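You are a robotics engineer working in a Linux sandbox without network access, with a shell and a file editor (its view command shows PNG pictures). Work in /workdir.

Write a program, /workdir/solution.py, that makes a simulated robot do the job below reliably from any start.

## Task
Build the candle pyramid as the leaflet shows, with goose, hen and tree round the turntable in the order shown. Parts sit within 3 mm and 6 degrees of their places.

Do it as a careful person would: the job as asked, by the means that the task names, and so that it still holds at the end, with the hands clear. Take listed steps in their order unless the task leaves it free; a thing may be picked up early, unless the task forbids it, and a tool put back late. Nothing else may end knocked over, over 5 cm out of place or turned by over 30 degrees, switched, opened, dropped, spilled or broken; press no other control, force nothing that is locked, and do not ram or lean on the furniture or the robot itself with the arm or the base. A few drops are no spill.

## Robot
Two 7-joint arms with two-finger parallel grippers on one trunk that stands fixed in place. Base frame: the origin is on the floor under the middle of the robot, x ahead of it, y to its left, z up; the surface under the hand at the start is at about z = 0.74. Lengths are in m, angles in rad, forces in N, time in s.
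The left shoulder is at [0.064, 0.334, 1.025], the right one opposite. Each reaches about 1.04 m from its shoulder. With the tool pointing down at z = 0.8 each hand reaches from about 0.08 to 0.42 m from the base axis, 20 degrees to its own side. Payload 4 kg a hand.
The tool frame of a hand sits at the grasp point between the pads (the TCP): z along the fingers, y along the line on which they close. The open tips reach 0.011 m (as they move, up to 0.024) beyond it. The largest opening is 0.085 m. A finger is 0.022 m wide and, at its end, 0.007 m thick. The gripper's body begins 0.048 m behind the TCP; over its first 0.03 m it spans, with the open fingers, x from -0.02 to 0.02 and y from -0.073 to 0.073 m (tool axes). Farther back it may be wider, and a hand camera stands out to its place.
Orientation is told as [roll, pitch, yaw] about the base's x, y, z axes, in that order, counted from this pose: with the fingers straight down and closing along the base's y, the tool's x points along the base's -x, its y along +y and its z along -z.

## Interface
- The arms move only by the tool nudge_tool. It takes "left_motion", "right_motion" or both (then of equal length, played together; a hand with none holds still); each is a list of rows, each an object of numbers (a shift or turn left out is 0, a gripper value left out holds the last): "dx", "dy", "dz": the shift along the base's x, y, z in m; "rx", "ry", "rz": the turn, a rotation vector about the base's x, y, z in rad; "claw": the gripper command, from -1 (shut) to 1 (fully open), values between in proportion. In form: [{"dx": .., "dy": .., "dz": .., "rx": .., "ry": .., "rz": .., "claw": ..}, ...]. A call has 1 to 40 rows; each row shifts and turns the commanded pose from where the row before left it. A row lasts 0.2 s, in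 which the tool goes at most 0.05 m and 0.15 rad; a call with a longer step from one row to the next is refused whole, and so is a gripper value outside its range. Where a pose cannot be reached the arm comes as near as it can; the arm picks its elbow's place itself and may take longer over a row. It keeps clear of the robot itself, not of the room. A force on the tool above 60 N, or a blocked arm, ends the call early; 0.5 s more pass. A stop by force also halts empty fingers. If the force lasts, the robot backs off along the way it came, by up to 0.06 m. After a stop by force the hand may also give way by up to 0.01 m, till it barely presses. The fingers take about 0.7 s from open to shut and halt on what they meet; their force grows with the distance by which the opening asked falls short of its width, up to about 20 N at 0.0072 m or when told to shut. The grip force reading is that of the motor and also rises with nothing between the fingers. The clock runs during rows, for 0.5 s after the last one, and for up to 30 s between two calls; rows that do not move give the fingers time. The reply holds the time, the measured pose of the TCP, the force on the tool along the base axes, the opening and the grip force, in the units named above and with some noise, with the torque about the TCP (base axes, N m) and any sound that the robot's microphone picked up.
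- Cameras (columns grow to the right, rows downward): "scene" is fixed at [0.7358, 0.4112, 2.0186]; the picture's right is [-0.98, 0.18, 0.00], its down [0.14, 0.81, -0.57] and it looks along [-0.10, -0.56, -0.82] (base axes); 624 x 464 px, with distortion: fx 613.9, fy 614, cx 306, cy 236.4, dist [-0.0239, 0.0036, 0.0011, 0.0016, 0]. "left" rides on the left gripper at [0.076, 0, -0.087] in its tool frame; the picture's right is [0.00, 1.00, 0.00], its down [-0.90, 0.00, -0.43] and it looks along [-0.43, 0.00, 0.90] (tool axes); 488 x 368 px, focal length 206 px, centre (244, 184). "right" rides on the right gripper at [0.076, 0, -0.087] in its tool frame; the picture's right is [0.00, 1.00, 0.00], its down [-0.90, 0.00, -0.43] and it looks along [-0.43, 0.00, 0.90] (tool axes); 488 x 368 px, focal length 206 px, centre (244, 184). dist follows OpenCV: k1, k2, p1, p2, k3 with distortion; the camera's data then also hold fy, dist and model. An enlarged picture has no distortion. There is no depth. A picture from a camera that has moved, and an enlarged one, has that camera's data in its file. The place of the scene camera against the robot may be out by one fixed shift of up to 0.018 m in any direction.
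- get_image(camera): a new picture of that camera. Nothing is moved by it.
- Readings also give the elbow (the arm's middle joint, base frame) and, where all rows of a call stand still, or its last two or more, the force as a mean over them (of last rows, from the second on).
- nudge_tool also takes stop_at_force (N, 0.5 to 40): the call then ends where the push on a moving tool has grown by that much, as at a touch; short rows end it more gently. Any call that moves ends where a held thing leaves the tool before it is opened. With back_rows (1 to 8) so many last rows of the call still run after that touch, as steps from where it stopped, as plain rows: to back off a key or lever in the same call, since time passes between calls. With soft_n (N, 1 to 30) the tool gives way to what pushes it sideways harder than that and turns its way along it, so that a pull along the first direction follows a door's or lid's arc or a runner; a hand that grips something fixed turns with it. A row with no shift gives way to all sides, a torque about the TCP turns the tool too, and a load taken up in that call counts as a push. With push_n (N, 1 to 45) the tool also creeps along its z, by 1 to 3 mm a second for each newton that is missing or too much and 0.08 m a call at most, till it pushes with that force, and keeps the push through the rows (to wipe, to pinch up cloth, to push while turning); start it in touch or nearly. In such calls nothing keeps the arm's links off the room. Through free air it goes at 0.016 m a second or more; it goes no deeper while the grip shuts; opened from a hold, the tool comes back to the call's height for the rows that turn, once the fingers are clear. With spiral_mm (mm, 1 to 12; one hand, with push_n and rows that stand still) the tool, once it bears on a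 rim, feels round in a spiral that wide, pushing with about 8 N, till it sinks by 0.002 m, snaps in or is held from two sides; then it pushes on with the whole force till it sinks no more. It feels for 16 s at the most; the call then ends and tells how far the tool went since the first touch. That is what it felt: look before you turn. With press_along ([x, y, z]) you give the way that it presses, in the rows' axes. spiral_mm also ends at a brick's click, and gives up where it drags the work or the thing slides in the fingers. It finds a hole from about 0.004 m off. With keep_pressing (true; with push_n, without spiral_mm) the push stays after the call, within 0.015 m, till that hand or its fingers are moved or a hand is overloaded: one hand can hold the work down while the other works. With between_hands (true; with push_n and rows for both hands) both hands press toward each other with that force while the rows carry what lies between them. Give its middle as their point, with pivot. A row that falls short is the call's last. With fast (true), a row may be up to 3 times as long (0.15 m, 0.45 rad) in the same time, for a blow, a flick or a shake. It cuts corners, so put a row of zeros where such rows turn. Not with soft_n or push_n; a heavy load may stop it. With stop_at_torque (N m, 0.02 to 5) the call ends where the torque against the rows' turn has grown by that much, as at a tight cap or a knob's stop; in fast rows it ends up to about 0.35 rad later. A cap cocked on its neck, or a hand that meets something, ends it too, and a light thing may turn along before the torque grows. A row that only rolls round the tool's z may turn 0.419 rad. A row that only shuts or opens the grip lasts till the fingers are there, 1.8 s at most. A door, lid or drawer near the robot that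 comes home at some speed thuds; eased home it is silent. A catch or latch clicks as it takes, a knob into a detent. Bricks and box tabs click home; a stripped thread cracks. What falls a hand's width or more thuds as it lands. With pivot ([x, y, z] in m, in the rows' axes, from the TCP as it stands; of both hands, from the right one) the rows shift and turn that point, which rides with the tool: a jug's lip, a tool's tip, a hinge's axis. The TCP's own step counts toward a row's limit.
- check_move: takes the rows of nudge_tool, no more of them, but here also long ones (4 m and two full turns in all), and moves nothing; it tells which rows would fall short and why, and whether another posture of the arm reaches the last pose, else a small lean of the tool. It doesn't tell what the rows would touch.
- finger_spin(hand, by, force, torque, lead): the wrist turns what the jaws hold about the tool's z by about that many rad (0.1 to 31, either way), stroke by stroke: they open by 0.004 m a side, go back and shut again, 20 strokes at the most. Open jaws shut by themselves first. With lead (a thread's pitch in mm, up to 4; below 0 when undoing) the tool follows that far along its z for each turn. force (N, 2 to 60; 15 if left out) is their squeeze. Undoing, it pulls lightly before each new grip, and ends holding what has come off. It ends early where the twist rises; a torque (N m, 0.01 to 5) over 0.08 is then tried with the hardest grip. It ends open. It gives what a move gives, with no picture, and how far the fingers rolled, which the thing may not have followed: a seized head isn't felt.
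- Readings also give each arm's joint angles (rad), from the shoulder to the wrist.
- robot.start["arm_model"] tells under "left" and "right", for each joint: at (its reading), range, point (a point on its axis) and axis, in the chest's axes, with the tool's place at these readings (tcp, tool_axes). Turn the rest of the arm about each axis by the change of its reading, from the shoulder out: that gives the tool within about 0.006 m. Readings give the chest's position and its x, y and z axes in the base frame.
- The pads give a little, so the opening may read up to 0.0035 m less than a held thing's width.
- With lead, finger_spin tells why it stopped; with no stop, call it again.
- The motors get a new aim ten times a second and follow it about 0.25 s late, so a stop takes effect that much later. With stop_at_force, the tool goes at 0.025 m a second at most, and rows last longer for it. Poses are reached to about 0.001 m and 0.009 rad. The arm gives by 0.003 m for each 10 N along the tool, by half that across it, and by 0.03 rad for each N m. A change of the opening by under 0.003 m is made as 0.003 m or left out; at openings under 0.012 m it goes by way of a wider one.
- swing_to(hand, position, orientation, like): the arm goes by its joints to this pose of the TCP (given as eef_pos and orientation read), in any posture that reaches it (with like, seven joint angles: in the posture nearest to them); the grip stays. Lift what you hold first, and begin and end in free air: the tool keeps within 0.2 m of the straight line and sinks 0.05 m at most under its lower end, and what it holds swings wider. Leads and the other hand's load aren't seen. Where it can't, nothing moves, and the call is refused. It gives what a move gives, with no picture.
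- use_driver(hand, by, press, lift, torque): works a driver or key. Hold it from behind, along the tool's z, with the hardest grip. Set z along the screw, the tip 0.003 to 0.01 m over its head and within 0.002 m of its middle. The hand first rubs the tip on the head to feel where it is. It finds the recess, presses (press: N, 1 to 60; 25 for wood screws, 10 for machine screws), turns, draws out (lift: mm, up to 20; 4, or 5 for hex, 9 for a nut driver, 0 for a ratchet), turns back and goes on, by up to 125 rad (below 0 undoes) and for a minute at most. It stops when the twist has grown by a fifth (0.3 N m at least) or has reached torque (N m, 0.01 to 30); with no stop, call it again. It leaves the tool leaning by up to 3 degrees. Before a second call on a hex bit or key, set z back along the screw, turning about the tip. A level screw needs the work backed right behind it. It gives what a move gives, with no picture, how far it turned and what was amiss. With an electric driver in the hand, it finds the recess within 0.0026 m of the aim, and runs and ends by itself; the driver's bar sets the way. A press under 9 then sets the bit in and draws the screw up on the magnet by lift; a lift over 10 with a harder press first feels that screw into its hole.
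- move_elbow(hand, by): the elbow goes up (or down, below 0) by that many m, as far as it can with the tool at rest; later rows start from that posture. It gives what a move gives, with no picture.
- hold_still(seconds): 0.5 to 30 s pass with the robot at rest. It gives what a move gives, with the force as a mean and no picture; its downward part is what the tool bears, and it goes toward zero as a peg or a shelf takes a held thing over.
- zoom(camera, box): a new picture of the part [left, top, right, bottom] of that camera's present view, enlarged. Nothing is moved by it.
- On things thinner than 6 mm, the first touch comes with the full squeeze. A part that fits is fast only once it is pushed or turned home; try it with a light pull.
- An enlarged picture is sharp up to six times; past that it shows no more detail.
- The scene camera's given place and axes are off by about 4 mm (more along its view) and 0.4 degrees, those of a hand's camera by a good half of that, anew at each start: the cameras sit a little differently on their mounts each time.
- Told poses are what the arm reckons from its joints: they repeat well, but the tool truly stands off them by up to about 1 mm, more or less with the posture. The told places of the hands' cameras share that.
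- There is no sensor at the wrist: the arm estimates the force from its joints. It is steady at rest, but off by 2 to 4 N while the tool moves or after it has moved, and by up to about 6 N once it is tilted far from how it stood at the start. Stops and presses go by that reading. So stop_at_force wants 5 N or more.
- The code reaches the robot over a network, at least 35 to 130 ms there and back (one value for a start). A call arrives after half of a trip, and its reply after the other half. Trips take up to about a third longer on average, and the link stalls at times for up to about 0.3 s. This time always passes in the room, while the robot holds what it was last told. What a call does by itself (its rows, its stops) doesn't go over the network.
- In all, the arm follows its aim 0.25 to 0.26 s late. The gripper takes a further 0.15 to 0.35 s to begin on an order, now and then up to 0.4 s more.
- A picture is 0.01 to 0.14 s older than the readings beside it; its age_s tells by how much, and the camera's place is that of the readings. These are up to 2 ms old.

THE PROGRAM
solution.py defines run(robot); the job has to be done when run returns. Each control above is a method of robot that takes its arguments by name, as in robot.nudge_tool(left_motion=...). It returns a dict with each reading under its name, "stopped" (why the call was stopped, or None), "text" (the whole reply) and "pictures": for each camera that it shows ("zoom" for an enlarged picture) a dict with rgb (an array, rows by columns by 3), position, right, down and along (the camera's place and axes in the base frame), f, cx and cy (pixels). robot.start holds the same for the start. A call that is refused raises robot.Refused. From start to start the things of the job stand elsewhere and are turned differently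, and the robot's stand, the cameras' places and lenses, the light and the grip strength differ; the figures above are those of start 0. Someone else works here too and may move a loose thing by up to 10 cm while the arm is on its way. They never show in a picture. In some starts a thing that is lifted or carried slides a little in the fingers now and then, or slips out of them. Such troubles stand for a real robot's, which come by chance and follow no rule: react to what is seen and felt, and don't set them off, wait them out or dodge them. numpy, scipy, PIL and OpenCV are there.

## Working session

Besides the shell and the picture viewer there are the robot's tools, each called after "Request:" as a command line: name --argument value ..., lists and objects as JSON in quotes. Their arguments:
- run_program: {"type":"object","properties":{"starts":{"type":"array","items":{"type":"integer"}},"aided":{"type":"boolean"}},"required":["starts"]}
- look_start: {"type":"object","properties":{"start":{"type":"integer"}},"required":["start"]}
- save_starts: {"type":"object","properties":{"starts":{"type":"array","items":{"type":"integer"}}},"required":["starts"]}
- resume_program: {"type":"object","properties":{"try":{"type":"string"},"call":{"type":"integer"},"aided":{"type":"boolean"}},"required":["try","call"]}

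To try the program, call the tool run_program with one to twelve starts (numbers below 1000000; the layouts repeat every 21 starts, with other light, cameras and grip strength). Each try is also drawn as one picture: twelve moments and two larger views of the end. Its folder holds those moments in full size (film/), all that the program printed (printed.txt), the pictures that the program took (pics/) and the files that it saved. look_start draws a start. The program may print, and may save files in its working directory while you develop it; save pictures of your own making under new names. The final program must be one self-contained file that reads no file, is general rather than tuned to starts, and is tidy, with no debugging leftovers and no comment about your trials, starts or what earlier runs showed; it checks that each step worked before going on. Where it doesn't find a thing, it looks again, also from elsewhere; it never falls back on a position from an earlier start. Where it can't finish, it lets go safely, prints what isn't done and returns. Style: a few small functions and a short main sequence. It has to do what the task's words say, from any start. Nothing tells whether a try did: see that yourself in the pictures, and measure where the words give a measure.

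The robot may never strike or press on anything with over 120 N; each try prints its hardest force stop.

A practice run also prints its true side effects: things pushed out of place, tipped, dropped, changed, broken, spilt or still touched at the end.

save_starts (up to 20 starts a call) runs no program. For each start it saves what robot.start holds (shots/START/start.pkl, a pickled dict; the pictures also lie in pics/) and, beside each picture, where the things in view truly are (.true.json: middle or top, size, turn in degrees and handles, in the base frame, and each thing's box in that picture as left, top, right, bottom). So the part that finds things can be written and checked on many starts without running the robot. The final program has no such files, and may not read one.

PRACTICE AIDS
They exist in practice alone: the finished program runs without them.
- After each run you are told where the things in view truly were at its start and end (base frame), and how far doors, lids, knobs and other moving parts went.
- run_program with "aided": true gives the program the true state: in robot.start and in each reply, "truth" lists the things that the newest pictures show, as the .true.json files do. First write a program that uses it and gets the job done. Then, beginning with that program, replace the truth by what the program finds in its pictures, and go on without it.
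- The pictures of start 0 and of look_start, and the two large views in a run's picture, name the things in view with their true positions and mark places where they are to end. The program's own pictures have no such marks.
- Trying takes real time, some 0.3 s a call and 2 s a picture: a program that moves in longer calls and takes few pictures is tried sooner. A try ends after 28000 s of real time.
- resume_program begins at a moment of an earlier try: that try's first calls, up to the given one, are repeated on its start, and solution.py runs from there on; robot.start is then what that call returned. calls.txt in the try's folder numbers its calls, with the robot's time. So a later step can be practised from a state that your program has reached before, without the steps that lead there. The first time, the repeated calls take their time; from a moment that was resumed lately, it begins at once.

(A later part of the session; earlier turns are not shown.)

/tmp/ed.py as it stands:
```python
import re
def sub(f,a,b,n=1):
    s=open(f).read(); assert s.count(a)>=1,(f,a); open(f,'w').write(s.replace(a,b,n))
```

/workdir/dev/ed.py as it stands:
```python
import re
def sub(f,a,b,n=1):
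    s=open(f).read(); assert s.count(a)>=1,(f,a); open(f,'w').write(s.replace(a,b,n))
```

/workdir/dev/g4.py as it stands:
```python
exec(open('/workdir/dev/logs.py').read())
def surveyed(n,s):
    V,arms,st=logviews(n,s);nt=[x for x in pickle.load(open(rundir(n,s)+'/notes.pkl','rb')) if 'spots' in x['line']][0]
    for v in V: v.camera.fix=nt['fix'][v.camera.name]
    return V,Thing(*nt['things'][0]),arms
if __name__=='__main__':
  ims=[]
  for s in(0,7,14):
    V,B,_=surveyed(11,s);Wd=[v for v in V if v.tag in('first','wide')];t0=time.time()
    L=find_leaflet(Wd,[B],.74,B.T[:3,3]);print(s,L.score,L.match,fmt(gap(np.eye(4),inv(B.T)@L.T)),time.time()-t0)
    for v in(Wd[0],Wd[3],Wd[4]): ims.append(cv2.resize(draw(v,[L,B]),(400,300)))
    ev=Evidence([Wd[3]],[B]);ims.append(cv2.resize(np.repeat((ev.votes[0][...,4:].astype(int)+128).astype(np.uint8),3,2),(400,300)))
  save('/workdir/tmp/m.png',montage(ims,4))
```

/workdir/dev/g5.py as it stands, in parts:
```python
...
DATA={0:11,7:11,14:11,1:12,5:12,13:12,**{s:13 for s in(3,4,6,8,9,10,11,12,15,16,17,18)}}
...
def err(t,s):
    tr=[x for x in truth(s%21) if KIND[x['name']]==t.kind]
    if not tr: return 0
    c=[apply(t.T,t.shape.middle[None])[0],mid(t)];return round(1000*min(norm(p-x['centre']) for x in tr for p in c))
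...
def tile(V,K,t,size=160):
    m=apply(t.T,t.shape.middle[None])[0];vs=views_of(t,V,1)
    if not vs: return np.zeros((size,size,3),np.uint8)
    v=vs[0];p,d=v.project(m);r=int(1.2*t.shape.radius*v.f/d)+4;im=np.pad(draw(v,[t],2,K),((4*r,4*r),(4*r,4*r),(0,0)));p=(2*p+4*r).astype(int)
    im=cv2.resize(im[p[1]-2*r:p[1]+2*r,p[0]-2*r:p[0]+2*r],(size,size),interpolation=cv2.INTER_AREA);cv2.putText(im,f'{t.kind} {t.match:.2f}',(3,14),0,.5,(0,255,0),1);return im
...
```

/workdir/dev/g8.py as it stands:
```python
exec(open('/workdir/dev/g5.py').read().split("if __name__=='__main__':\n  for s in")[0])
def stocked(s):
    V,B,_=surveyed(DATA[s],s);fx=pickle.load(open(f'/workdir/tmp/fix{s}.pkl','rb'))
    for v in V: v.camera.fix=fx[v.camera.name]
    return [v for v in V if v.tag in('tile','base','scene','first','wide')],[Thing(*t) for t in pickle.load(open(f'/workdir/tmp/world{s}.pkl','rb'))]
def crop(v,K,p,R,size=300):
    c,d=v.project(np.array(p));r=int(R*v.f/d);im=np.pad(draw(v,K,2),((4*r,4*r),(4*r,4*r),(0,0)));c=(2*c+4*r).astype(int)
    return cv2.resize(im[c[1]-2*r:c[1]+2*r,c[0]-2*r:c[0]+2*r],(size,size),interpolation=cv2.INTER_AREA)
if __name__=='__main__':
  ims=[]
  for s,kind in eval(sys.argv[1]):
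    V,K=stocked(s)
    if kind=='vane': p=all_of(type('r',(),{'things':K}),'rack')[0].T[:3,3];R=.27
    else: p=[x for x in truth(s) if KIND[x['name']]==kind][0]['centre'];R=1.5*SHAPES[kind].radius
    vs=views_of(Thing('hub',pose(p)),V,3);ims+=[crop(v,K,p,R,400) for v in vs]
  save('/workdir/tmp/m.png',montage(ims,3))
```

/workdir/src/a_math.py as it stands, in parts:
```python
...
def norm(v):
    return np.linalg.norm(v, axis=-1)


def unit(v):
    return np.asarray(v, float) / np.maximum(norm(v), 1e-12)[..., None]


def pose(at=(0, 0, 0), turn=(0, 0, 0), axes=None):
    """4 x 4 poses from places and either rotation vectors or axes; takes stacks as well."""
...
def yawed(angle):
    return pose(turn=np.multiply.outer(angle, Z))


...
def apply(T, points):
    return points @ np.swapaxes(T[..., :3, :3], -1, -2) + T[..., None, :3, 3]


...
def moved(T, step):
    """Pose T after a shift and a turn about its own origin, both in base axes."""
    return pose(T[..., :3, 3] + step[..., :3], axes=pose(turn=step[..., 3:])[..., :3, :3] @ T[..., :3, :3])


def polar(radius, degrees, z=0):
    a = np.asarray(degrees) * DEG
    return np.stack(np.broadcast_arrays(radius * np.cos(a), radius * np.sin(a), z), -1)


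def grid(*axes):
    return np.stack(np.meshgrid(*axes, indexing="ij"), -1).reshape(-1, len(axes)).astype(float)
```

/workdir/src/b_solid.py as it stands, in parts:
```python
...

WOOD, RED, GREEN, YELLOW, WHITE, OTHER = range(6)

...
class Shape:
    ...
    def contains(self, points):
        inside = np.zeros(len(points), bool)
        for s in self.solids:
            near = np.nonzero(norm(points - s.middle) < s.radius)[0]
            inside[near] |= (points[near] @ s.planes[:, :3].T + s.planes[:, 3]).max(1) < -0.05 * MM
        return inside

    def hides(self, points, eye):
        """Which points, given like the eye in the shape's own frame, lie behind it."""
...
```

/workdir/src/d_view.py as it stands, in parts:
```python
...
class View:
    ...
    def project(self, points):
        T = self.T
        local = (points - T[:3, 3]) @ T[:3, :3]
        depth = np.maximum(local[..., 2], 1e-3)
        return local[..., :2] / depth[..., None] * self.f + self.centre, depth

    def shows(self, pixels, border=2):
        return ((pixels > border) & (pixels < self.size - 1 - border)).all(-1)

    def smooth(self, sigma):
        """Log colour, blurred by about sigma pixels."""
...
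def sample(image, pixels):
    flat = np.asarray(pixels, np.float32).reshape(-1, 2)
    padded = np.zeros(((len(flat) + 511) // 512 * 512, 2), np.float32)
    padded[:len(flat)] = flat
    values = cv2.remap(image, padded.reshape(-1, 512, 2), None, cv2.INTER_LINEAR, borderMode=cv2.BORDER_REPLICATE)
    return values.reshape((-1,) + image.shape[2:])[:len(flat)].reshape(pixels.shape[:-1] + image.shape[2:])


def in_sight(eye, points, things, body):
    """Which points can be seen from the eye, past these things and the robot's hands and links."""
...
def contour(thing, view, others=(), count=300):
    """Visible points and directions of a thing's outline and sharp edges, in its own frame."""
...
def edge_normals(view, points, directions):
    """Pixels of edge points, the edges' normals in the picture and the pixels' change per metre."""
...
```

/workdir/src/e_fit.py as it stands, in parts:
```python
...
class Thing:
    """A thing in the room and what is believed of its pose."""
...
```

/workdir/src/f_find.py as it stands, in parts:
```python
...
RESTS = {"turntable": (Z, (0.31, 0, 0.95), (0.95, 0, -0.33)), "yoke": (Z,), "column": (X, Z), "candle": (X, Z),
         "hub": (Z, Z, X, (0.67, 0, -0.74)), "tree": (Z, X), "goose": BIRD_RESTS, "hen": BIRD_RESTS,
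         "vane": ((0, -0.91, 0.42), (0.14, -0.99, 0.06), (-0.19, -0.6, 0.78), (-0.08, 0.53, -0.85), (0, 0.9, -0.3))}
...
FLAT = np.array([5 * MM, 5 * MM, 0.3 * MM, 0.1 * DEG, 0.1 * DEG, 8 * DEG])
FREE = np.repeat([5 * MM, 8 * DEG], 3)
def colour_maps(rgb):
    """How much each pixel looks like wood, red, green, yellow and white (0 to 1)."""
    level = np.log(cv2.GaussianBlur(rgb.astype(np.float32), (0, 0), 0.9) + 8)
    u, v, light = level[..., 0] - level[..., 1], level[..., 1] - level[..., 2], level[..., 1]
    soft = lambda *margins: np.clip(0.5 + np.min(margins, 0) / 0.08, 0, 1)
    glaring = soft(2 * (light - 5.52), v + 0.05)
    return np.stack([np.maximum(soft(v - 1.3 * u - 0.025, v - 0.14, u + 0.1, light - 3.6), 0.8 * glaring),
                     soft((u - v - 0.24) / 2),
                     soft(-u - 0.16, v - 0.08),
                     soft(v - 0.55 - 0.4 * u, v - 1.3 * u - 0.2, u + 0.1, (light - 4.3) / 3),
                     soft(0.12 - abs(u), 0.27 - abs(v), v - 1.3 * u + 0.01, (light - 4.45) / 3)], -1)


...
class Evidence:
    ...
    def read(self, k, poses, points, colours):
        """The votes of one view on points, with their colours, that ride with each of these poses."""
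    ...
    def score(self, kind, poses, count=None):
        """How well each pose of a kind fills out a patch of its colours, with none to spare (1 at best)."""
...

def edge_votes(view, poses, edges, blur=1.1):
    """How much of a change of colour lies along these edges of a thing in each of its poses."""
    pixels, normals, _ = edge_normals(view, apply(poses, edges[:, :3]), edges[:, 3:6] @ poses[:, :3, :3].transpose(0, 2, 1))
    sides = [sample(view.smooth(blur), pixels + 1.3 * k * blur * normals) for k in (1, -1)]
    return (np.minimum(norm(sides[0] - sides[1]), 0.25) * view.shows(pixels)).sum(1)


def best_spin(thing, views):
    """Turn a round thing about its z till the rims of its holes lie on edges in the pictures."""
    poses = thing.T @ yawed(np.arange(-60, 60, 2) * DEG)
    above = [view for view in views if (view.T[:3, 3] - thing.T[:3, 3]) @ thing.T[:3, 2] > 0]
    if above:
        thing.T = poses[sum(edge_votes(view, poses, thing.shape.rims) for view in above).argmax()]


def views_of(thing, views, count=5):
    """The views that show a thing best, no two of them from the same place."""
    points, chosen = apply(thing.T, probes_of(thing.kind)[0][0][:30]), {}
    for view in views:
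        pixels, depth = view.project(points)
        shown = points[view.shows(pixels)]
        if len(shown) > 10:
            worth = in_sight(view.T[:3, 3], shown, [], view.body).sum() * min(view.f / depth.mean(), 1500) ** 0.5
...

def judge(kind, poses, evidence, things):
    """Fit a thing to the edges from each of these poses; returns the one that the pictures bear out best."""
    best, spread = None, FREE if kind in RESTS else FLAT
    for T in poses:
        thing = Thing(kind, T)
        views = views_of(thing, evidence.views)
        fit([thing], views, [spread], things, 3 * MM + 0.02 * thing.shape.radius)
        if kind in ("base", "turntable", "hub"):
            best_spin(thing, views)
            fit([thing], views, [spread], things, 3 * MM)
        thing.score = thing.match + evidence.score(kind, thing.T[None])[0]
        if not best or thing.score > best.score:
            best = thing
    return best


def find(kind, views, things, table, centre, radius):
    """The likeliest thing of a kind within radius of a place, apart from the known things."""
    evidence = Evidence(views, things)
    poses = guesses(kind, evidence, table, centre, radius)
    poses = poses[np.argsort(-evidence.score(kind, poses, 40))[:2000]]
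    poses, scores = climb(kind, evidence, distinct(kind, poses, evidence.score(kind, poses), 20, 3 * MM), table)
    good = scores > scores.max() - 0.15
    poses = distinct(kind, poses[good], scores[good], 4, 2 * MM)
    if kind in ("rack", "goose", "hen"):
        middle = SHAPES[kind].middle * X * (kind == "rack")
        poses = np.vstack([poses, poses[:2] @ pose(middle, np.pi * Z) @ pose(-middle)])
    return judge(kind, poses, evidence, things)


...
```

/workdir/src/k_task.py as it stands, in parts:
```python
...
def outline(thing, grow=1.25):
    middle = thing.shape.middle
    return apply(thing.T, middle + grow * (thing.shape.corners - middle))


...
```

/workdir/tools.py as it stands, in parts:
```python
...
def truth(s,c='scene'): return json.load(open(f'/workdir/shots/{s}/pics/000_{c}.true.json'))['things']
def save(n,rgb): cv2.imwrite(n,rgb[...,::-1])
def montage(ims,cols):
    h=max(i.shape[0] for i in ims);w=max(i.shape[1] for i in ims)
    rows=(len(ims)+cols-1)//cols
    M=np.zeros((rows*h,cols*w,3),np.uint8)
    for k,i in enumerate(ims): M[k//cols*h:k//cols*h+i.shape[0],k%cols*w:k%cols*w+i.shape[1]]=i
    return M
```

```bash
cd /workdir; cat > /tmp/e.py <<'E'
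exec(open('/workdir/dev/ed.py').read())
f='/workdir/src/f_find.py'
sub(f,"glaring = soft(2 * (light - 5.52), v + 0.05)","glaring = soft(2 * (light - 5.52), v + 0.05, 3 * (0.015 - u))")
sub(f,"v - 1.3 * u + 0.01, (light","v - 1.3 * u + 0.04, (light")
a=open(f).read();i=a.index('def edge_votes');j=a.index('def best_spin')
a=a[:i]+'''def edge_votes(view, poses, edges, blur=1.1):
    """How much of a change of colour lies along these edges of a thing in each of its poses."""
    pixels, normals, _ = edge_normals(view, apply(poses, edges[:, :3]), edges[:, 3:6] @ poses[:, :3, :3].transpose(0, 2, 1))
    sides = [sample(view.smooth(blur), pixels + 1.3 * k * blur * normals) for k in (1, -1)]
    change = norm(sides[0] - sides[1])
    return (change / (change + 0.1) * view.shows(pixels)).sum(1)


def shake(thing, views, others, spread):
    """Try random steps of about this spread, then smaller ones, for the pose whose edges lie best on the pictures'."""
    middle = pose(thing.shape.skin[:, :3].mean(0))
    for size in (1, 0.7, 0.5, 0.3):
        outlines = [(view, contour(thing, view, others, 35)) for view in views]
        for _ in range(4):
            steps = CHANCE.normal(size=(100, 6)) * size * spread * (CHANCE.random((100, 6)) < 0.6)
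            poses = np.vstack([[thing.T], moved(thing.T @ middle, steps) @ inv(middle)])
            votes = sum(edge_votes(view, poses, edges, max(1, 2 * MM * size * view.f / view.project(thing.T[:3, 3])[1]))
                        for view, edges in outlines if len(edges))
            thing.T = poses[np.argmax(votes)]


'''+a[j:]
i=a.index('def judge');j=a.index('def find(')
a=a[:i]+'''def judge(kind, poses, evidence, things):
    """Fit a thing to the edges from each of these poses; returns the one that the pictures bear out best."""
    best, spread = None, FREE if kind in RESTS else FLAT
    for T in poses:
        thing = Thing(kind, T)
        views = views_of(thing, evidence.views)
        shake(thing, views, things, spread * np.repeat([0.8, min(1.5, 0.05 / thing.shape.radius)], 3))
        fit([thing], views, [spread], things, 3 * MM)
        if kind in ("base", "turntable", "hub"):
            best_spin(thing, views)
            fit([thing], views, [spread], things, 3 * MM)
        thing.score = thing.match + evidence.score(kind, thing.T[None])[0]
        if not best or thing.score > best.score:
            best = thing
    return best


'''+a[j:]
open(f,'w').write(a)
E
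python3 /tmp/e.py; cat > dev/g9.py <<'E'
exec(open('/workdir/dev/g8.py').read().split("if __name__=='__main__':\n  ims")[0])
ims=[]
for s,kind in eval(sys.argv[1]):
    V,K=stocked(s)
    if kind!='vane': K=[t for t in K if t.kind not in(kind,'block')]
    for i in range(4):
        t0=time.time();t=find(kind,V,K,.74,K[0].T[:3,3],.62);print(s,fmt(t),round(t.score-t.match,2),err(t,s),fmt(gap(np.eye(4),t.T)),round(time.time()-t0,1));ims.append(tile(V,K,t,250))
save('/workdir/tmp/m.png',montage(ims,4))
E
python3 dev/g9.py "[(0,'vane'),(11,'vane'),(1,'turntable'),(10,'goose')]"
```

```text
0 vane(0.42) 0.24 297 [337.0 -977.2 745.2 | -50.9 -170.7 -15.8] 3.9
0 vane(0.53) 0.25 612 [816.0 -0.4 746.6 | -44.0 12.0 -42.0] 2.6
0 vane(0.35) 0.32 319 [354.2 -994.0 750.9 | 41.4 158.2 37.7] 2.1
0 vane(0.52) 0.25 613 [816.0 -0.3 747.1 | -44.0 12.4 -41.9] 1.7
11 vane(0.46) 0.2 43 [450.9 -588.9 768.1 | -36.3 100.4 -98.2] 4.6
11 vane(0.42) 0.22 42 [450.4 -588.1 767.6 | -35.2 103.0 -92.5] 2.9
11 vane(0.45) 0.16 43 [450.7 -588.2 767.7 | -40.4 108.9 -97.4] 2.9
11 vane(0.40) 0.24 42 [450.5 -587.9 767.2 | -33.5 100.5 -89.8] 2.8
1 turntable(0.23) 0.18 85 [723.0 527.7 740.0 | 43.6 -5.1 -147.3] 5.9
1 turntable(0.76) 0.28 2 [752.5 534.4 743.5 | 10.8 19.3 94.5] 4.7
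1 turntable(0.76) 0.28 2 [752.5 534.4 743.5 | 10.8 19.3 94.5] 4.8
1 turntable(0.25) 0.18 67 [720.7 521.5 731.4 | 21.8 -3.7 -151.0] 5.3
10 goose(0.24) 0.04 658 [1195.9 97.0 754.2 | -59.8 99.1 14.8] 4.7
10 goose(0.21) 0.07 637 [1180.8 36.6 761.7 | -21.0 116.1 9.8] 3.1
10 goose(0.34) 0.17 542 [369.5 482.6 732.1 | -9.4 -17.8 -33.1] 3.1
10 goose(0.81) 0.34 1 [562.3 -19.3 739.7 | -0.1 -0.2 -177.0] 3.0
```

View /workdir/tmp/m.png

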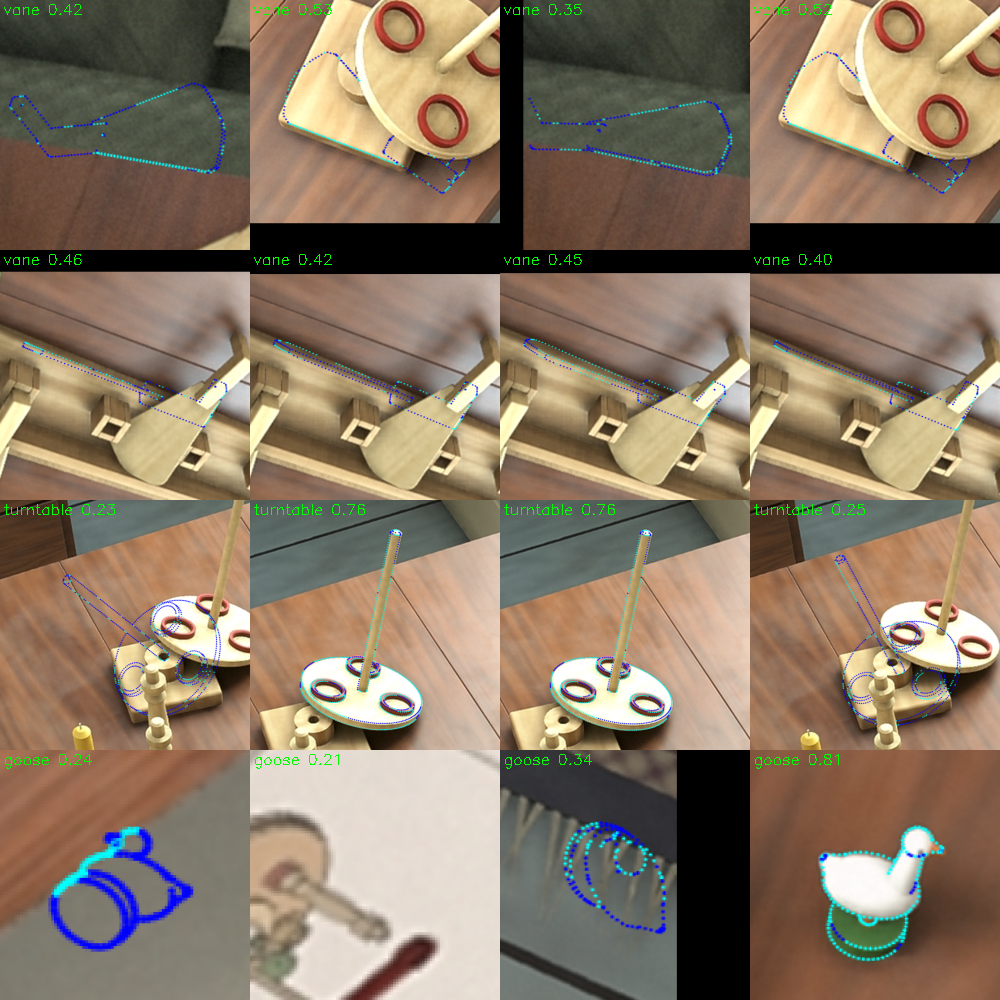

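```bash
cd /workdir; cat > src/f_find.py <<'E'


# ---------------------------------------------------------------- finding things

# Which way is up, in a part's own frame, when it lies at rest. Whatever is not listed stands flat.
BIRD_RESTS = (Z, Z, Y, -Y, (1, 0, 0.15), (-0.6, 0, -0.1))
RESTS = {"turntable": (Z, (0.31, 0, 0.95), (0.95, 0, -0.33)), "yoke": (Z,), "column": (X, Z), "candle": (X, Z),
         "hub": (Z, Z, X, (0.67, 0, -0.74)), "tree": (Z, X), "goose": BIRD_RESTS, "hen": BIRD_RESTS,
         "vane": ((0, -0.91, 0.42), (0.14, -0.99, 0.06), (-0.19, -0.6, 0.78), (-0.08, 0.53, -0.85), (0, 0.9, -0.3),
                  (0.25, -0.4, 0.88))}
TELLING = {"turntable": RED, "yoke": RED, "hub": RED, "hen": RED, "goose": GREEN, "tree": GREEN, "candle": YELLOW}
WAYS = polar(np.sqrt(1 - np.linspace(-1, 1, 150) ** 2), 137.5 * np.arange(150), np.linspace(-1, 1, 150))
FLAT = np.array([5 * MM, 5 * MM, 0.3 * MM, 0.1 * DEG, 0.1 * DEG, 8 * DEG])
FREE = np.repeat([5 * MM, 8 * DEG], 3)


def colour_maps(rgb):
    """How much each pixel looks like wood, red, green, yellow, white and the bare table (0 to 1)."""
    level = np.log(cv2.GaussianBlur(rgb.astype(np.float32), (0, 0), 0.9) + 8)
    u, v, light = level[..., 0] - level[..., 1], level[..., 1] - level[..., 2], level[..., 1]
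    soft = lambda *margins: np.clip(0.5 + np.min(margins, 0) / 0.08, 0, 1)
    glaring = soft(2 * (light - 5.52), v + 0.05, 3 * (0.015 - u))
    return np.stack([np.maximum(soft(v - 1.3 * u - 0.025, v - 0.14, u + 0.1, light - 3.6), 0.8 * glaring),
                     soft((u - v - 0.24) / 2),
                     soft(-u - 0.16, v - 0.08),
                     soft(v - 0.55 - 0.4 * u, v - 1.3 * u - 0.2, u + 0.1, (light - 4.3) / 3),
                     soft(0.12 - abs(u), 0.27 - abs(v), v - 1.3 * u + 0.04, (light - 4.45) / 3),
                     soft(1.3 * u + 0.03 - v, v - 0.3 * u + 0.04, light - 3.3)], -1)


def shadow(view, shapes, balls=(), margin=1):
    """The pixels that these shapes (each with its pose) and balls cover."""
    mask = np.zeros(view.rgb.shape[:2], np.uint8)
    for shape, T in shapes:
        pixel, depth = view.project(apply(T, shape.middle[None])[0])
        for solid in shape.solids if depth < 2 * shape.radius or view.shows(pixel, -2 * shape.radius * view.f / depth) else ():
            pixels, depth = view.project(apply(T, solid.corners))
            if depth.min() > 0.008:
                cv2.fillConvexPoly(mask, cv2.convexHull(np.round(pixels).astype(np.int32)), 1)
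    for middle, radius in balls:
        pixel, depth = view.project(middle)
        if depth > radius + 0.02:
            cv2.circle(mask, np.round(pixel).astype(int).tolist(), int(1.1 * radius * view.f / depth), 1, -1)
    return cv2.dilate(mask, np.ones((2 * margin + 1,) * 2, np.uint8)) > 0


def votes_of(view, things):
    """Each pixel's vote on each colour: 100 for, -100 against, -1 on a known thing, 0 where it cannot tell."""
    if "votes" not in view.cache:
        maps, (hands, *balls) = colour_maps(view.rgb), view.body
        doubt = 0.6 * maps[..., :BARE].max(-1, keepdims=True) * (1 - maps)
        votes = np.round(50 * (2 * maps - 1 + doubt)).astype(np.int8) * 2 | 1
        votes[shadow(view, hands, zip(*balls), 4)] = 0
        view.cache["votes"] = votes
    votes = view.cache["votes"].copy()
    votes[shadow(view, [(t.shape, t.T) for t in things]) & (votes[..., 0] != 0)] = -1
    return np.pad(votes, ((1, 1), (1, 1), (0, 0)))


@functools.cache
def probes_of(kind, count=120):
    """Points on a kind's skin and in the air round it: places, colours and their weights as seen from each of WAYS."""
    shape = SHAPES[kind]
    skin = shape.skin[(shape.skin[:, 6] != OTHER) & (shape.skin[:, 5] > -0.9) | (kind == "vane")]
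    chance = np.bincount(skin[:, 7].astype(int))[skin[:, 7].astype(int)] ** -0.3
    inner = skin[CHANCE.choice(len(skin), count, p=chance / chance.sum())]
    offset = 2.5 * MM + 0.04 * shape.radius
    air = CHANCE.choice(skin, 8000)[:, :3] + 2 * offset * unit(CHANCE.normal(size=(8000, 3)))
    far, nearest = cKDTree(shape.skin[:, :3]).query(air)
    outer, out = shape.skin[nearest], unit(air - shape.skin[nearest, :3])
    outer[:, :3] += offset * out
    outer = outer[(far > offset) & ~shape.contains(air) & (outer[:, 6] != OTHER) & (out[:, 2] > -0.9)][:count]
    seen = [np.maximum(inner[:, 3:6] @ way, 0) * ~shape.hides(inner[:, :3] + 0.3 * MM * inner[:, 3:6], way) for way in WAYS]
    beside = [~shape.hides(outer[:, :3] + unit(outer[:, :3] - way), way) for way in WAYS]
    return [(p[:, :3], p[:, 6].astype(np.int32), np.float32(w)) for p, w in ((inner, seen), (outer, beside))]


class Table:
    """The table's top: its height and, once it has been seen, its outline."""

    def __init__(self):
        self.height, self.sides = TABLE, np.array([[0, 0, -9.0]])

    def margin(self, points):
        """How far points lie inside the outline."""
        return -(points[..., :2] @ self.sides[:, :2].T + self.sides[:, 2]).max(-1)

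    def cells(self, centre, radius, step, heights):
        span = np.arange(-radius, radius, step)
        cells = grid(span, span, heights) + [*centre[:2], self.height]
        return cells[(norm(cells[:, :2] - centre[:2]) < radius) & (self.margin(cells) > 0)]

    def trace(self, evidence, centre):
        """Take the outline from the largest patch of bare top round this place."""
        span = np.arange(-0.9, 0.9, 0.01)
        cells = grid(span, span, [0]) + [*centre[:2], self.height]
        bare = (evidence.at(cells, BARE) > 0.15).reshape(len(span), -1).astype(np.uint8)
        patches = cv2.connectedComponents(cv2.morphologyEx(bare, cv2.MORPH_OPEN, np.ones((4, 4))))[1].ravel()
        top = np.float32(cells[patches == 1 + np.bincount(patches)[1:].argmax(), :2])
        self.sides = ConvexHull(cv2.boxPoints(cv2.minAreaRect(top))).equations


class Evidence:
    """What some pictures tell by their colours, apart from the things that are known already."""

    def __init__(self, views, things, table):
        self.views, self.things, self.table = views, things, table
        self.votes = [votes_of(view, things) for view in views]
        self.ground = np.full((800, 800), table.height)
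        for thing in things:
            if thing.kind in ("base", "stand", "rack"):
                points = apply(thing.T, thing.shape.skin[:, :3])
                np.maximum.at(self.ground, self.under(points), points[:, 2] - MM)

    @staticmethod
    def under(points):
        cells = (points[..., :2] / (4 * MM) + 400).astype(int).clip(0, 799)
        return cells[..., 0], cells[..., 1]

    def lift(self, kind, poses):
        """How far a kind in each of these poses hovers over the table and the holders."""
        hull = SHAPES[kind].hull
        points = apply(poses, np.vstack([hull[::len(hull) // 40 + 1], probes_of(kind)[0][0][:30]]))
        return (points[..., 2] - self.ground[self.under(points)]).min(1)

    def read(self, k, poses, points, colours):
        """The votes of one view on points, with their colours, that ride with each of these poses."""
        view, votes = self.views[k], self.votes[k]
        lens = np.array([[view.f, 0, view.centre[0] + 1.5], [0, view.f, view.centre[1] + 1.5], [0, 0, 1]])
        rows = (lens @ inv(view.T)[:3] @ poses).astype(np.float32).transpose(1, 0, 2)
        x, y, depth = rows @ np.c_[points, np.ones(len(points))].T.astype(np.float32)
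        scale = 1 / np.maximum(depth, np.float32(MM))
        x, y = ((v * scale).clip(0, size + 1).astype(np.int32) for v, size in zip((x, y), view.size.tolist()))
        return votes.ravel().take((y * votes.shape[1] + x) * votes.shape[2] + colours) * np.float32(0.01)

    def at(self, points, colour, least=-1):
        """The pictures' mean vote on a colour at these points; weak where few of them can tell."""
        votes = np.vstack([self.read(k, np.eye(4)[None], points, colour) for k in range(len(self.views))])
        return np.maximum(votes, least).sum(0) / ((votes != 0).sum(0) + 0.3 * len(self.views) ** 0.5)

    def score(self, kind, poses, count=None):
        """How well each pose of a kind fills out a patch of its colours, with none to spare (1 at best)."""
        sums = np.zeros((2, 2, len(poses)))
        middles = poses[:, :3, :3] @ SHAPES[kind].middle + poses[:, :3, 3]
        for k, view in enumerate(self.views):
            i = np.nonzero(view.shows(view.project(middles)[0], -20))[0]
            ways = (np.einsum("ij,ijk->ik", view.T[:3, 3] - middles[i], poses[i, :3, :3]) @ WAYS.T).argmax(1)
            for outer, (points, colours, weights) in enumerate(probes_of(kind) if len(i) else ()):
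                votes = self.read(k, poses[i], points[:count], colours[:count])
                weights = weights[ways, :count] * (votes != 0)
                sums[outer][:, i] += (weights * (np.maximum(votes, 0) if outer else votes)).mean(1), weights.mean(1)
        inside, outside = sums[:, 0] / (sums[:, 1] + [[0.06 * len(self.views) ** 0.5], [0.01]])
        return inside - 0.7 * outside


def guesses(kind, evidence, centre, radius, count=20000):
    """Random poses at rest or leaning, each with a point of its most telling colour where that colour is seen."""
    skin, colour, loose = SHAPES[kind].skin, TELLING.get(kind, WOOD), kind in RESTS
    step = max(4 * MM, radius / 110)
    cells = evidence.table.cells(centre, radius, step, np.arange(0.005, 0.055, 0.012))
    chance = evidence.at(cells, colour, 0) ** 4 + 1e-12
    cells = cells[CHANCE.choice(len(cells), count, p=chance / chance.sum())]
    ups = CHANCE.choice(unit(RESTS.get(kind, [Z])), count)
    ups = unit(ups + loose * CHANCE.normal(size=ups.shape) * CHANCE.choice([0.02, 0.1, 0.25], (count, 1)))
    poses = yawed(CHANCE.uniform(0, 2 * np.pi, count)) @ pose(turn=unit(np.cross(ups, Z)) * np.arccos(ups[:, 2:]))
    marks = CHANCE.choice(skin[skin[:, 6] == colour, :3], count)
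    poses = pose(cells + CHANCE.uniform(-step, step, cells.shape) / 2) @ poses @ pose(-marks)
    lift = evidence.lift(kind, poses)
    poses[:, 2, 3] -= np.where(CHANCE.random(count) < 0.3, np.minimum(lift, 0), lift)
    poses[:, 2, 3] = poses[:, 2, 3] if loose else evidence.table.height
    return poses


def distinct(kind, poses, scores, count, apart):
    """The best poses that lie at least so far apart."""
    marks, kept = apply(poses, probes_of(kind)[0][0][:25]), []
    for i in np.argsort(-scores)[:40 * count]:
        if len(kept) < count and all(norm(marks[i][:, None] - marks[k]).min(1).mean() > apart for k in kept):
            kept.append(i)
    return poses[kept]


def climb(kind, evidence, poses):
    """Let each pose climb to the best score near it by random steps; returns poses and scores."""
    middle, every, loose = SHAPES[kind].skin[:, :3].mean(0), np.arange(len(poses)), kind in RESTS
    freedom = np.repeat([1, 1 / SHAPES[kind].radius], 3) * (1 if loose else np.array([1, 1, 0, 0, 0, 1]))
    for size in np.geomspace(8 * MM, 1 * MM, 11):
        steps = CHANCE.normal(size=(len(poses), 30, 6)) * size * freedom * (CHANCE.random((len(poses), 30, 6)) < 0.6)
        steps[:, 0] = 0
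        tries = moved((poses @ pose(middle))[:, None], steps) @ pose(-middle)
        tries[:, -6:] = poses[:, None] @ yawed(CHANCE.uniform(0, 2 * np.pi, (len(poses), 6)))
        tries = tries.reshape(-1, 4, 4)
        lift = evidence.lift(kind, tries) * loose
        tries[:, 2, 3] -= np.minimum(lift, 0)
        scores = (evidence.score(kind, tries) - 2 * np.clip(lift, 0, 0.03)).reshape(len(poses), -1)
        poses = tries.reshape(len(poses), -1, 4, 4)[every, scores.argmax(1)]
    return poses, scores.max(1)


def edge_votes(view, poses, edges, blur=1.1):
    """How much of a change of colour lies along these edges of a thing in each of its poses."""
    pixels, normals, _ = edge_normals(view, apply(poses, edges[:, :3]), edges[:, 3:6] @ poses[:, :3, :3].transpose(0, 2, 1))
    sides = [sample(view.smooth(blur), pixels + 1.3 * k * blur * normals) for k in (1, -1)]
    change = norm(sides[0] - sides[1])
    return (change / (change + 0.1) * view.shows(pixels)).sum(1)


def shake(thing, views, others, spread):
    """Try random steps of about this spread, then smaller ones, for the pose whose edges lie best on the pictures'."""
    middle = pose(thing.shape.skin[:, :3].mean(0))
    for size in (1, 0.7, 0.5, 0.3):
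        outlines = [(view, contour(thing, view, others, 35)) for view in views]
        for _ in range(4):
            steps = CHANCE.normal(size=(100, 6)) * size * spread * (CHANCE.random((100, 6)) < 0.6)
            poses = np.vstack([[thing.T], moved(thing.T @ middle, steps) @ inv(middle)])
            votes = sum(edge_votes(view, poses, edges, max(1, 2 * MM * size * view.f / view.project(thing.T[:3, 3])[1]))
                        for view, edges in outlines if len(edges))
            thing.T = poses[np.argmax(votes)]


def best_spin(thing, views):
    """Turn a round thing about its z till the rims of its holes lie on edges in the pictures."""
    poses = thing.T @ yawed(np.arange(-60, 60, 2) * DEG)
    above = [view for view in views if (view.T[:3, 3] - thing.T[:3, 3]) @ thing.T[:3, 2] > 0]
    if above:
        thing.T = poses[sum(edge_votes(view, poses, thing.shape.rims) for view in above).argmax()]


def views_of(thing, views, count=5):
    """The views that show a thing best, no two of them from the same place."""
    points, chosen = apply(thing.T, probes_of(thing.kind)[0][0][:30]), {}
    for view in views:
        pixels, depth = view.project(points)
        shown = points[view.shows(pixels)]
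        if len(shown) > 10:
            worth = in_sight(view.T[:3, 3], shown, [], view.body).sum() * min(view.f / depth.mean(), 1500) ** 0.5
            place = tuple(view.told[:3, 3].round(2))
            chosen[place] = max(chosen.get(place, (0, None)), (worth, view), key=lambda c: c[0])
    return [view for worth, view in sorted(chosen.values(), key=lambda c: -c[0])[:count] if worth]


def judge(kind, poses, evidence):
    """Fit a thing to the edges from each of these poses; returns the one that the pictures bear out best."""
    best, spread = None, FREE if kind in RESTS else FLAT
    for T in poses:
        thing = Thing(kind, T)
        views = views_of(thing, evidence.views)
        shake(thing, views, evidence.things, spread * np.repeat([0.8, min(1.5, 0.05 / thing.shape.radius)], 3))
        fit([thing], views, [spread], evidence.things, 3 * MM)
        if kind in ("base", "turntable", "hub"):
            best_spin(thing, views)
            fit([thing], views, [spread], evidence.things, 3 * MM)
        thing.score = thing.match + evidence.score(kind, thing.T[None])[0]
        if not best or thing.score > best.score:
            best = thing
        if best.match > 0.85:
            break
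    return best


def find(kind, evidence, centre, radius):
    """The likeliest thing of a kind within radius of a place, apart from the known things."""
    poses = guesses(kind, evidence, centre, radius)
    poses = poses[np.argsort(-evidence.score(kind, poses, 40))[:2000]]
    poses, scores = climb(kind, evidence, distinct(kind, poses, evidence.score(kind, poses), 24, 3 * MM))
    good = scores > scores.max() - 0.15
    poses = distinct(kind, poses[good], scores[good], 6, 2 * MM)
    if kind in ("rack", "goose", "hen"):
        middle = SHAPES[kind].middle * X * (kind == "rack")
        poses = np.vstack([poses, poses[:2] @ pose(middle, np.pi * Z) @ pose(-middle)])
    return judge(kind, poses, evidence)


def find_leaflet(evidence, centre):
    """The leaflet, by its foot: a white strip that faces the robot with bare table before and beside it."""
    span, step, centre = np.arange(-70, 71), 0.008, np.r_[centre[:2], evidence.table.height]
    white = (evidence.at(grid(span, span, [0]) * step + centre, WHITE)
             - evidence.at(grid(span, span, [0]) * step + centre, BARE)).reshape(len(span), -1)
    strip = grid((0.008, 0.03), np.linspace(-0.2, 0.2, 11), [0])
    bare = np.vstack([strip * [-1, 1, 1], grid((0.005, 0.02, 0.035), (-0.225, -0.245, 0.225, 0.245), [0])])
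    places, best = grid(span[30:-30], span[30:-30], [0]), (-np.inf, None)
    for turn in yawed(np.arctan2(centre[1], centre[0]) + np.arange(-75, 76, 2) * DEG):
        cells = [np.round(places[:, None] + apply(turn, p) / step).astype(int).clip(-70, 70) + 70 for p in (strip, bare)]
        inside, outside = (white[c[..., 0], c[..., 1]].mean(1) for c in cells)
        k = (inside - outside).argmax()
        best = max(best, (inside[k] - outside[k], pose(places[k] * step + centre) @ turn), key=lambda b: b[0])
    leaflet = Thing("leaflet", best[1])
    fit([leaflet], evidence.views, [FLAT * [1, 1, 1, 1, 1, 0.2]], evidence.things, 10 * MM)
    return leaflet
E
sed -i 's/^WOOD, RED, GREEN, YELLOW, WHITE, OTHER = range(6)/WOOD, RED, GREEN, YELLOW, WHITE, BARE, OTHER = range(7)/' src/b_solid.py
cat > dev/g10.py <<'E'
exec(open('/workdir/dev/g5.py').read().split("if __name__=='__main__':\n  for s in")[0])
ims=[]
for s in sorted(DATA):
    V,B,_=surveyed(DATA[s],s);Wd=[v for v in V if v.tag in('first','wide')];tb=Table();C=B.T[:3,3];ev=Evidence(Wd,[B],tb);tb.trace(ev,C);L=find_leaflet(ev,C)
    span=np.arange(-.9,.9,.01);cells=grid(span,span,[0])+C;a=ev.at(cells,BARE).reshape(180,180);m=(tb.margin(cells)>0).reshape(180,180)
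    im=np.repeat((a*127+128).astype(np.uint8)[...,None],3,2);im[m^(cv2.erode(m.astype(np.uint8),np.ones((3,3)))>0)]=(255,0,0);ims.append(im)
    d=tb.sides[:,:2]@C[:2]+tb.sides[:,2];print(s,np.sort(-d).round(2),'min margin',round(min(tb.margin(np.array(x['centre'])) for x in truth(s)),3),fmt(L))
save('/workdir/tmp/m.png',montage(ims,6))
E
python3 dev/g10.py
```

```text
0 [0.07 0.59 0.66 1.2 ] min margin -0.161 leaflet(0.73)
1 [0.22 0.56 0.59 0.89] min margin 0.138 leaflet(0.87)
3 [0.24 0.51 0.6  0.68] min margin 0.054 leaflet(0.92)
4 [0.21 0.5  0.62 0.89] min margin 0.017 leaflet(0.90)
5 [0.26 0.61 0.79 1.26] min margin 0.101 leaflet(0.91)
6 [0.44 0.64 0.89 1.05] min margin 0.128 leaflet(0.90)
7 [0.32 0.72 0.91 1.23] min margin 0.097 leaflet(0.68)
8 [0.39 0.58 0.62 1.01] min margin 0.146 leaflet(0.92)
9 [0.26 0.6  0.63 0.75] min margin 0.06 leaflet(0.94)
10 [0.41 0.65 0.83 0.89] min margin 0.148 leaflet(0.92)
11 [0.26 0.48 0.59 0.62] min margin 0.054 leaflet(0.77)
12 [0.24 0.52 0.6  0.61] min margin 0.072 leaflet(0.92)
13 [0.59 0.65 0.76 1.  ] min margin 0.106 leaflet(0.79)
14 [0.35 0.61 0.68 1.23] min margin 0.138 leaflet(0.82)
15 [0.23 0.66 0.89 0.9 ] min margin 0.057 leaflet(0.92)
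16 [0.64 0.89 0.89 0.9 ] min margin 0.102 leaflet(0.91)
17 [0.4  0.6  0.73 0.98] min margin 0.069 leaflet(0.88)
18 [0.23 0.51 0.64 0.89] min margin 0.095 leaflet(0.85)
```

View /workdir/tmp/m.png

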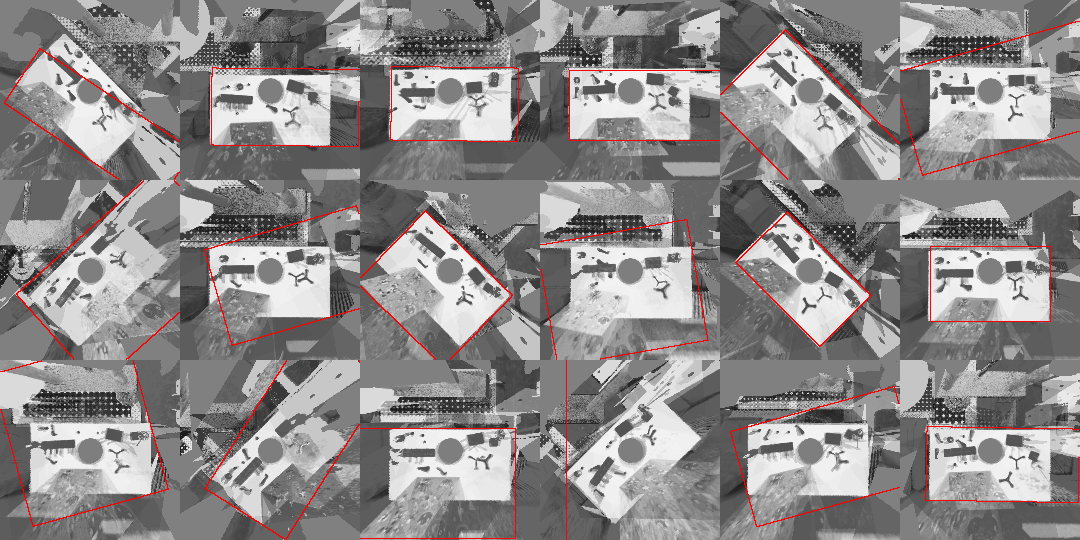

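```bash
cd /workdir; cat > /tmp/e.py <<'E'
f='/workdir/src/f_find.py'
a=open(f).read();i=a.index('    def trace(');j=a.index('class Evidence')
a=a[:i]+'''    def trace(self, evidence, centre):
        """Take as the outline the rectangle round this place that holds most bare top and least else."""
        span, best = np.arange(-90, 91) * 0.01, -np.inf
        for frame in pose([*centre[:2], self.height]) @ yawed(np.arange(0, 90, 1.5) * DEG):
            worth = np.maximum(evidence.at(apply(frame, grid(span, span, [0])), BARE) - 0.4, -0.4).reshape(181, 181)
            ends = [(70, 110)]
            for _ in range(6):
                worth = worth.T
                sums = np.cumsum(worth[:, slice(*ends[-1])].sum(1))
                ends.append((sums[:80].argmin(), 100 + sums[100:].argmax()))
            if (total := np.diff(sums[list(ends[-1])])[0]) > best:
                best, corners = total, apply(frame, grid(span[list(ends[-1])], span[list(ends[-2])], [0]))
        self.sides = ConvexHull(corners[:, :2] + 0.005).equations


'''+a[j:]
a=a.replace("corners[:, :2] + 0.005","corners[:, :2]")
open(f,'w').write(a)
E
python3 /tmp/e.py; time python3 dev/g10.py
```

```text
0 [0.22 0.48 0.59 0.6 ] min margin 0.03 leaflet(0.73)
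1 [0.16 0.52 0.6  0.6 ] min margin 0.065 leaflet(0.87)
3 [0.21 0.49 0.6  0.61] min margin 0.04 leaflet(0.92)
4 [0.22 0.48 0.59 0.62] min margin 0.027 leaflet(0.90)
5 [0.21 0.51 0.58 0.63] min margin 0.049 leaflet(0.91)
6 [0.23 0.48 0.6  0.61] min margin 0.052 leaflet(0.90)
7 [0.25 0.46 0.6  0.62] min margin 0.035 leaflet(0.68)
8 [0.24 0.46 0.59 0.61] min margin 0.049 leaflet(0.92)
9 [0.24 0.47 0.6  0.6 ] min margin 0.041 leaflet(0.94)
10 [0.24 0.48 0.6  0.61] min margin 0.076 leaflet(0.92)
11 [0.22 0.47 0.6  0.6 ] min margin 0.033 leaflet(0.77)
12 [0.2  0.5  0.58 0.62] min margin 0.033 leaflet(0.92)
13 [0.28 0.43 0.6  0.6 ] min margin 0.055 leaflet(0.79)
14 [0.17 0.23 0.23 0.61] min margin -0.297 leaflet(0.82)
15 [0.22 0.49 0.6  0.61] min margin 0.047 leaflet(0.92)
16 [0.3  0.41 0.58 0.63] min margin 0.057 leaflet(0.91)
17 [0.27 0.44 0.57 0.63] min margin 0.063 leaflet(0.88)
18 [0.21 0.5  0.6  0.61] min margin 0.069 leaflet(0.85)
real	0m36.245s
user	0m42.153s
sys	0m0.523s
```

```bash
cd /workdir; cat > /tmp/e.py <<'E'
f='/workdir/src/f_find.py'
a=open(f).read();i=a.index('    def trace(');j=a.index('class Evidence')
a=a[:i]+'''    def trace(self, evidence, centre):
        """Take as the outline the rectangle round this place that holds most bare top and least else."""
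        span, centre, best = np.arange(-90, 91), np.r_[centre[:2], self.height], -np.inf
        cells = grid(span, span, [0])
        bare, wood = (evidence.at(centre + 0.01 * cells, colour, 0).reshape(181, 181) for colour in (BARE, WOOD))
        for turn, start in itertools.product(yawed(np.arange(0, 180, 1.5) * DEG), (20, 50)):
            worth, ends = sample(np.float32(bare + 0.5 * wood), apply(turn, cells)[:, 1::-1] + 90) - 0.58, [(90 - start, 90 + start)]
            worth = worth.reshape(181, 181)
            for _ in range(4):
                worth = worth.T
                sums = np.cumsum(worth[:, slice(*ends[-1])].sum(1))
                ends.append((sums[:80].argmin(), 100 + sums[100:].argmax()))
            if (total := np.diff(sums[list(ends[-1])])[0]) > best:
                best, corners = total, apply(turn, grid(span[list(ends[-1])], span[list(ends[-2])], [0]))
        self.sides = ConvexHull((centre + 0.01 * corners)[:, :2]).equations


'''+a[j:]
open(f,'w').write(a)
E
python3 /tmp/e.py; time python3 dev/g10.py
```

```text
0 [0.17 0.36 0.53 0.63] min margin -0.089 leaflet(0.73)
1 [0.15 0.32 0.59 0.61] min margin 0.022 leaflet(0.87)
3 [0.21 0.42 0.6  0.61] min margin 0.051 leaflet(0.92)
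4 [0.21 0.36 0.6  0.61] min margin 0.025 leaflet(0.90)
5 [0.2  0.5  0.59 0.61] min margin 0.039 leaflet(0.91)
6 [0.23 0.48 0.6  0.6 ] min margin 0.052 leaflet(0.90)
7 [0.25 0.34 0.45 0.61] min margin -0.106 leaflet(0.68)
8 [0.2  0.24 0.46 0.59] min margin -0.247 leaflet(0.92)
9 [0.24 0.46 0.59 0.6 ] min margin 0.041 leaflet(0.94)
10 [0.23 0.48 0.6  0.6 ] min margin 0.066 leaflet(0.92)
11 [0.1  0.22 0.48 0.6 ] min margin -0.433 leaflet(0.77)
12 [0.2  0.43 0.52 0.63] min margin 0.032 leaflet(0.92)
13 [0.27 0.42 0.6  0.6 ] min margin 0.047 leaflet(0.79)
14 [0.1  0.23 0.23 0.6 ] min margin -0.367 leaflet(0.82)
15 [0.21 0.49 0.6  0.61] min margin 0.03 leaflet(0.92)
16 [0.3  0.4  0.58 0.64] min margin 0.057 leaflet(0.91)
17 [0.26 0.44 0.58 0.62] min margin 0.056 leaflet(0.88)
18 [0.2  0.49 0.6  0.6 ] min margin 0.059 leaflet(0.85)
real	0m31.729s
user	0m37.472s
sys	0m0.632s
```

```bash
cd /workdir; cat > dev/g10.py <<'E'
exec(open('/workdir/dev/g5.py').read().split("if __name__=='__main__':\n  for s in")[0])
span=np.arange(-90,91);cells=grid(span,span,[0]);M={}
for s in sorted(DATA):
    V,B,_=surveyed(DATA[s],s);Wd=[v for v in V if v.tag in('first','wide')];tb=Table();C=B.T[:3,3];ev=Evidence(Wd,[B],tb);L=find_leaflet(ev,C);ev=Evidence(Wd,[B,L],tb)
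    M[s]=[ev.at(C+.01*cells,c).reshape(181,181) for c in(BARE,WOOD)]
def rect(w):
    best=-np.inf
    for turn in yawed(np.arange(0, 180, 2) * DEG):
        worth, ends = sample(np.float32(w), apply(turn, cells)[:, 1::-1] + 90).reshape(181, 181), [(60, 120)]
        for _ in range(4):
            worth = worth.T
            sums = np.cumsum(worth[:, slice(*ends[-1])].sum(1))
            ends.append((sums[:80].argmin(), 100 + sums[100:].argmax()))
        if (total := np.diff(sums[list(ends[-1])])[0]) > best: best,e=total,ends
    return sorted([e[-1][1]-e[-1][0],e[-2][1]-e[-2][0]])
for th,k in((.15,0),(.25,0),(.2,.3),(.3,.4)):
    print(th,k,' '.join('%dx%d'%tuple(rect(np.maximum(b,k*w-(w<0))-th)) for b,w in M.values()))
E
python3 dev/g10.py
```

```text
0.15 0 70x122 71x120 71x121 71x122 72x122 73x122 71x124 71x121 71x121 73x121 71x121 72x121 72x122 71x152 71x122 72x123 73x121 72x122
0.25 0 70x121 70x120 71x121 71x121 71x121 72x121 71x124 71x120 70x121 72x121 70x120 71x121 70x120 69x121 70x122 70x123 71x121 70x122
0.2 0.3 70x122 70x120 71x122 71x122 71x122 72x123 71x124 71x121 71x121 73x123 71x120 72x121 71x122 69x124 71x122 72x123 72x122 71x122
0.3 0.4 70x121 70x120 71x121 70x122 71x121 71x121 70x123 71x120 70x121 72x121 69x120 71x121 69x121 47x124 70x121 70x123 70x121 70x121
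```

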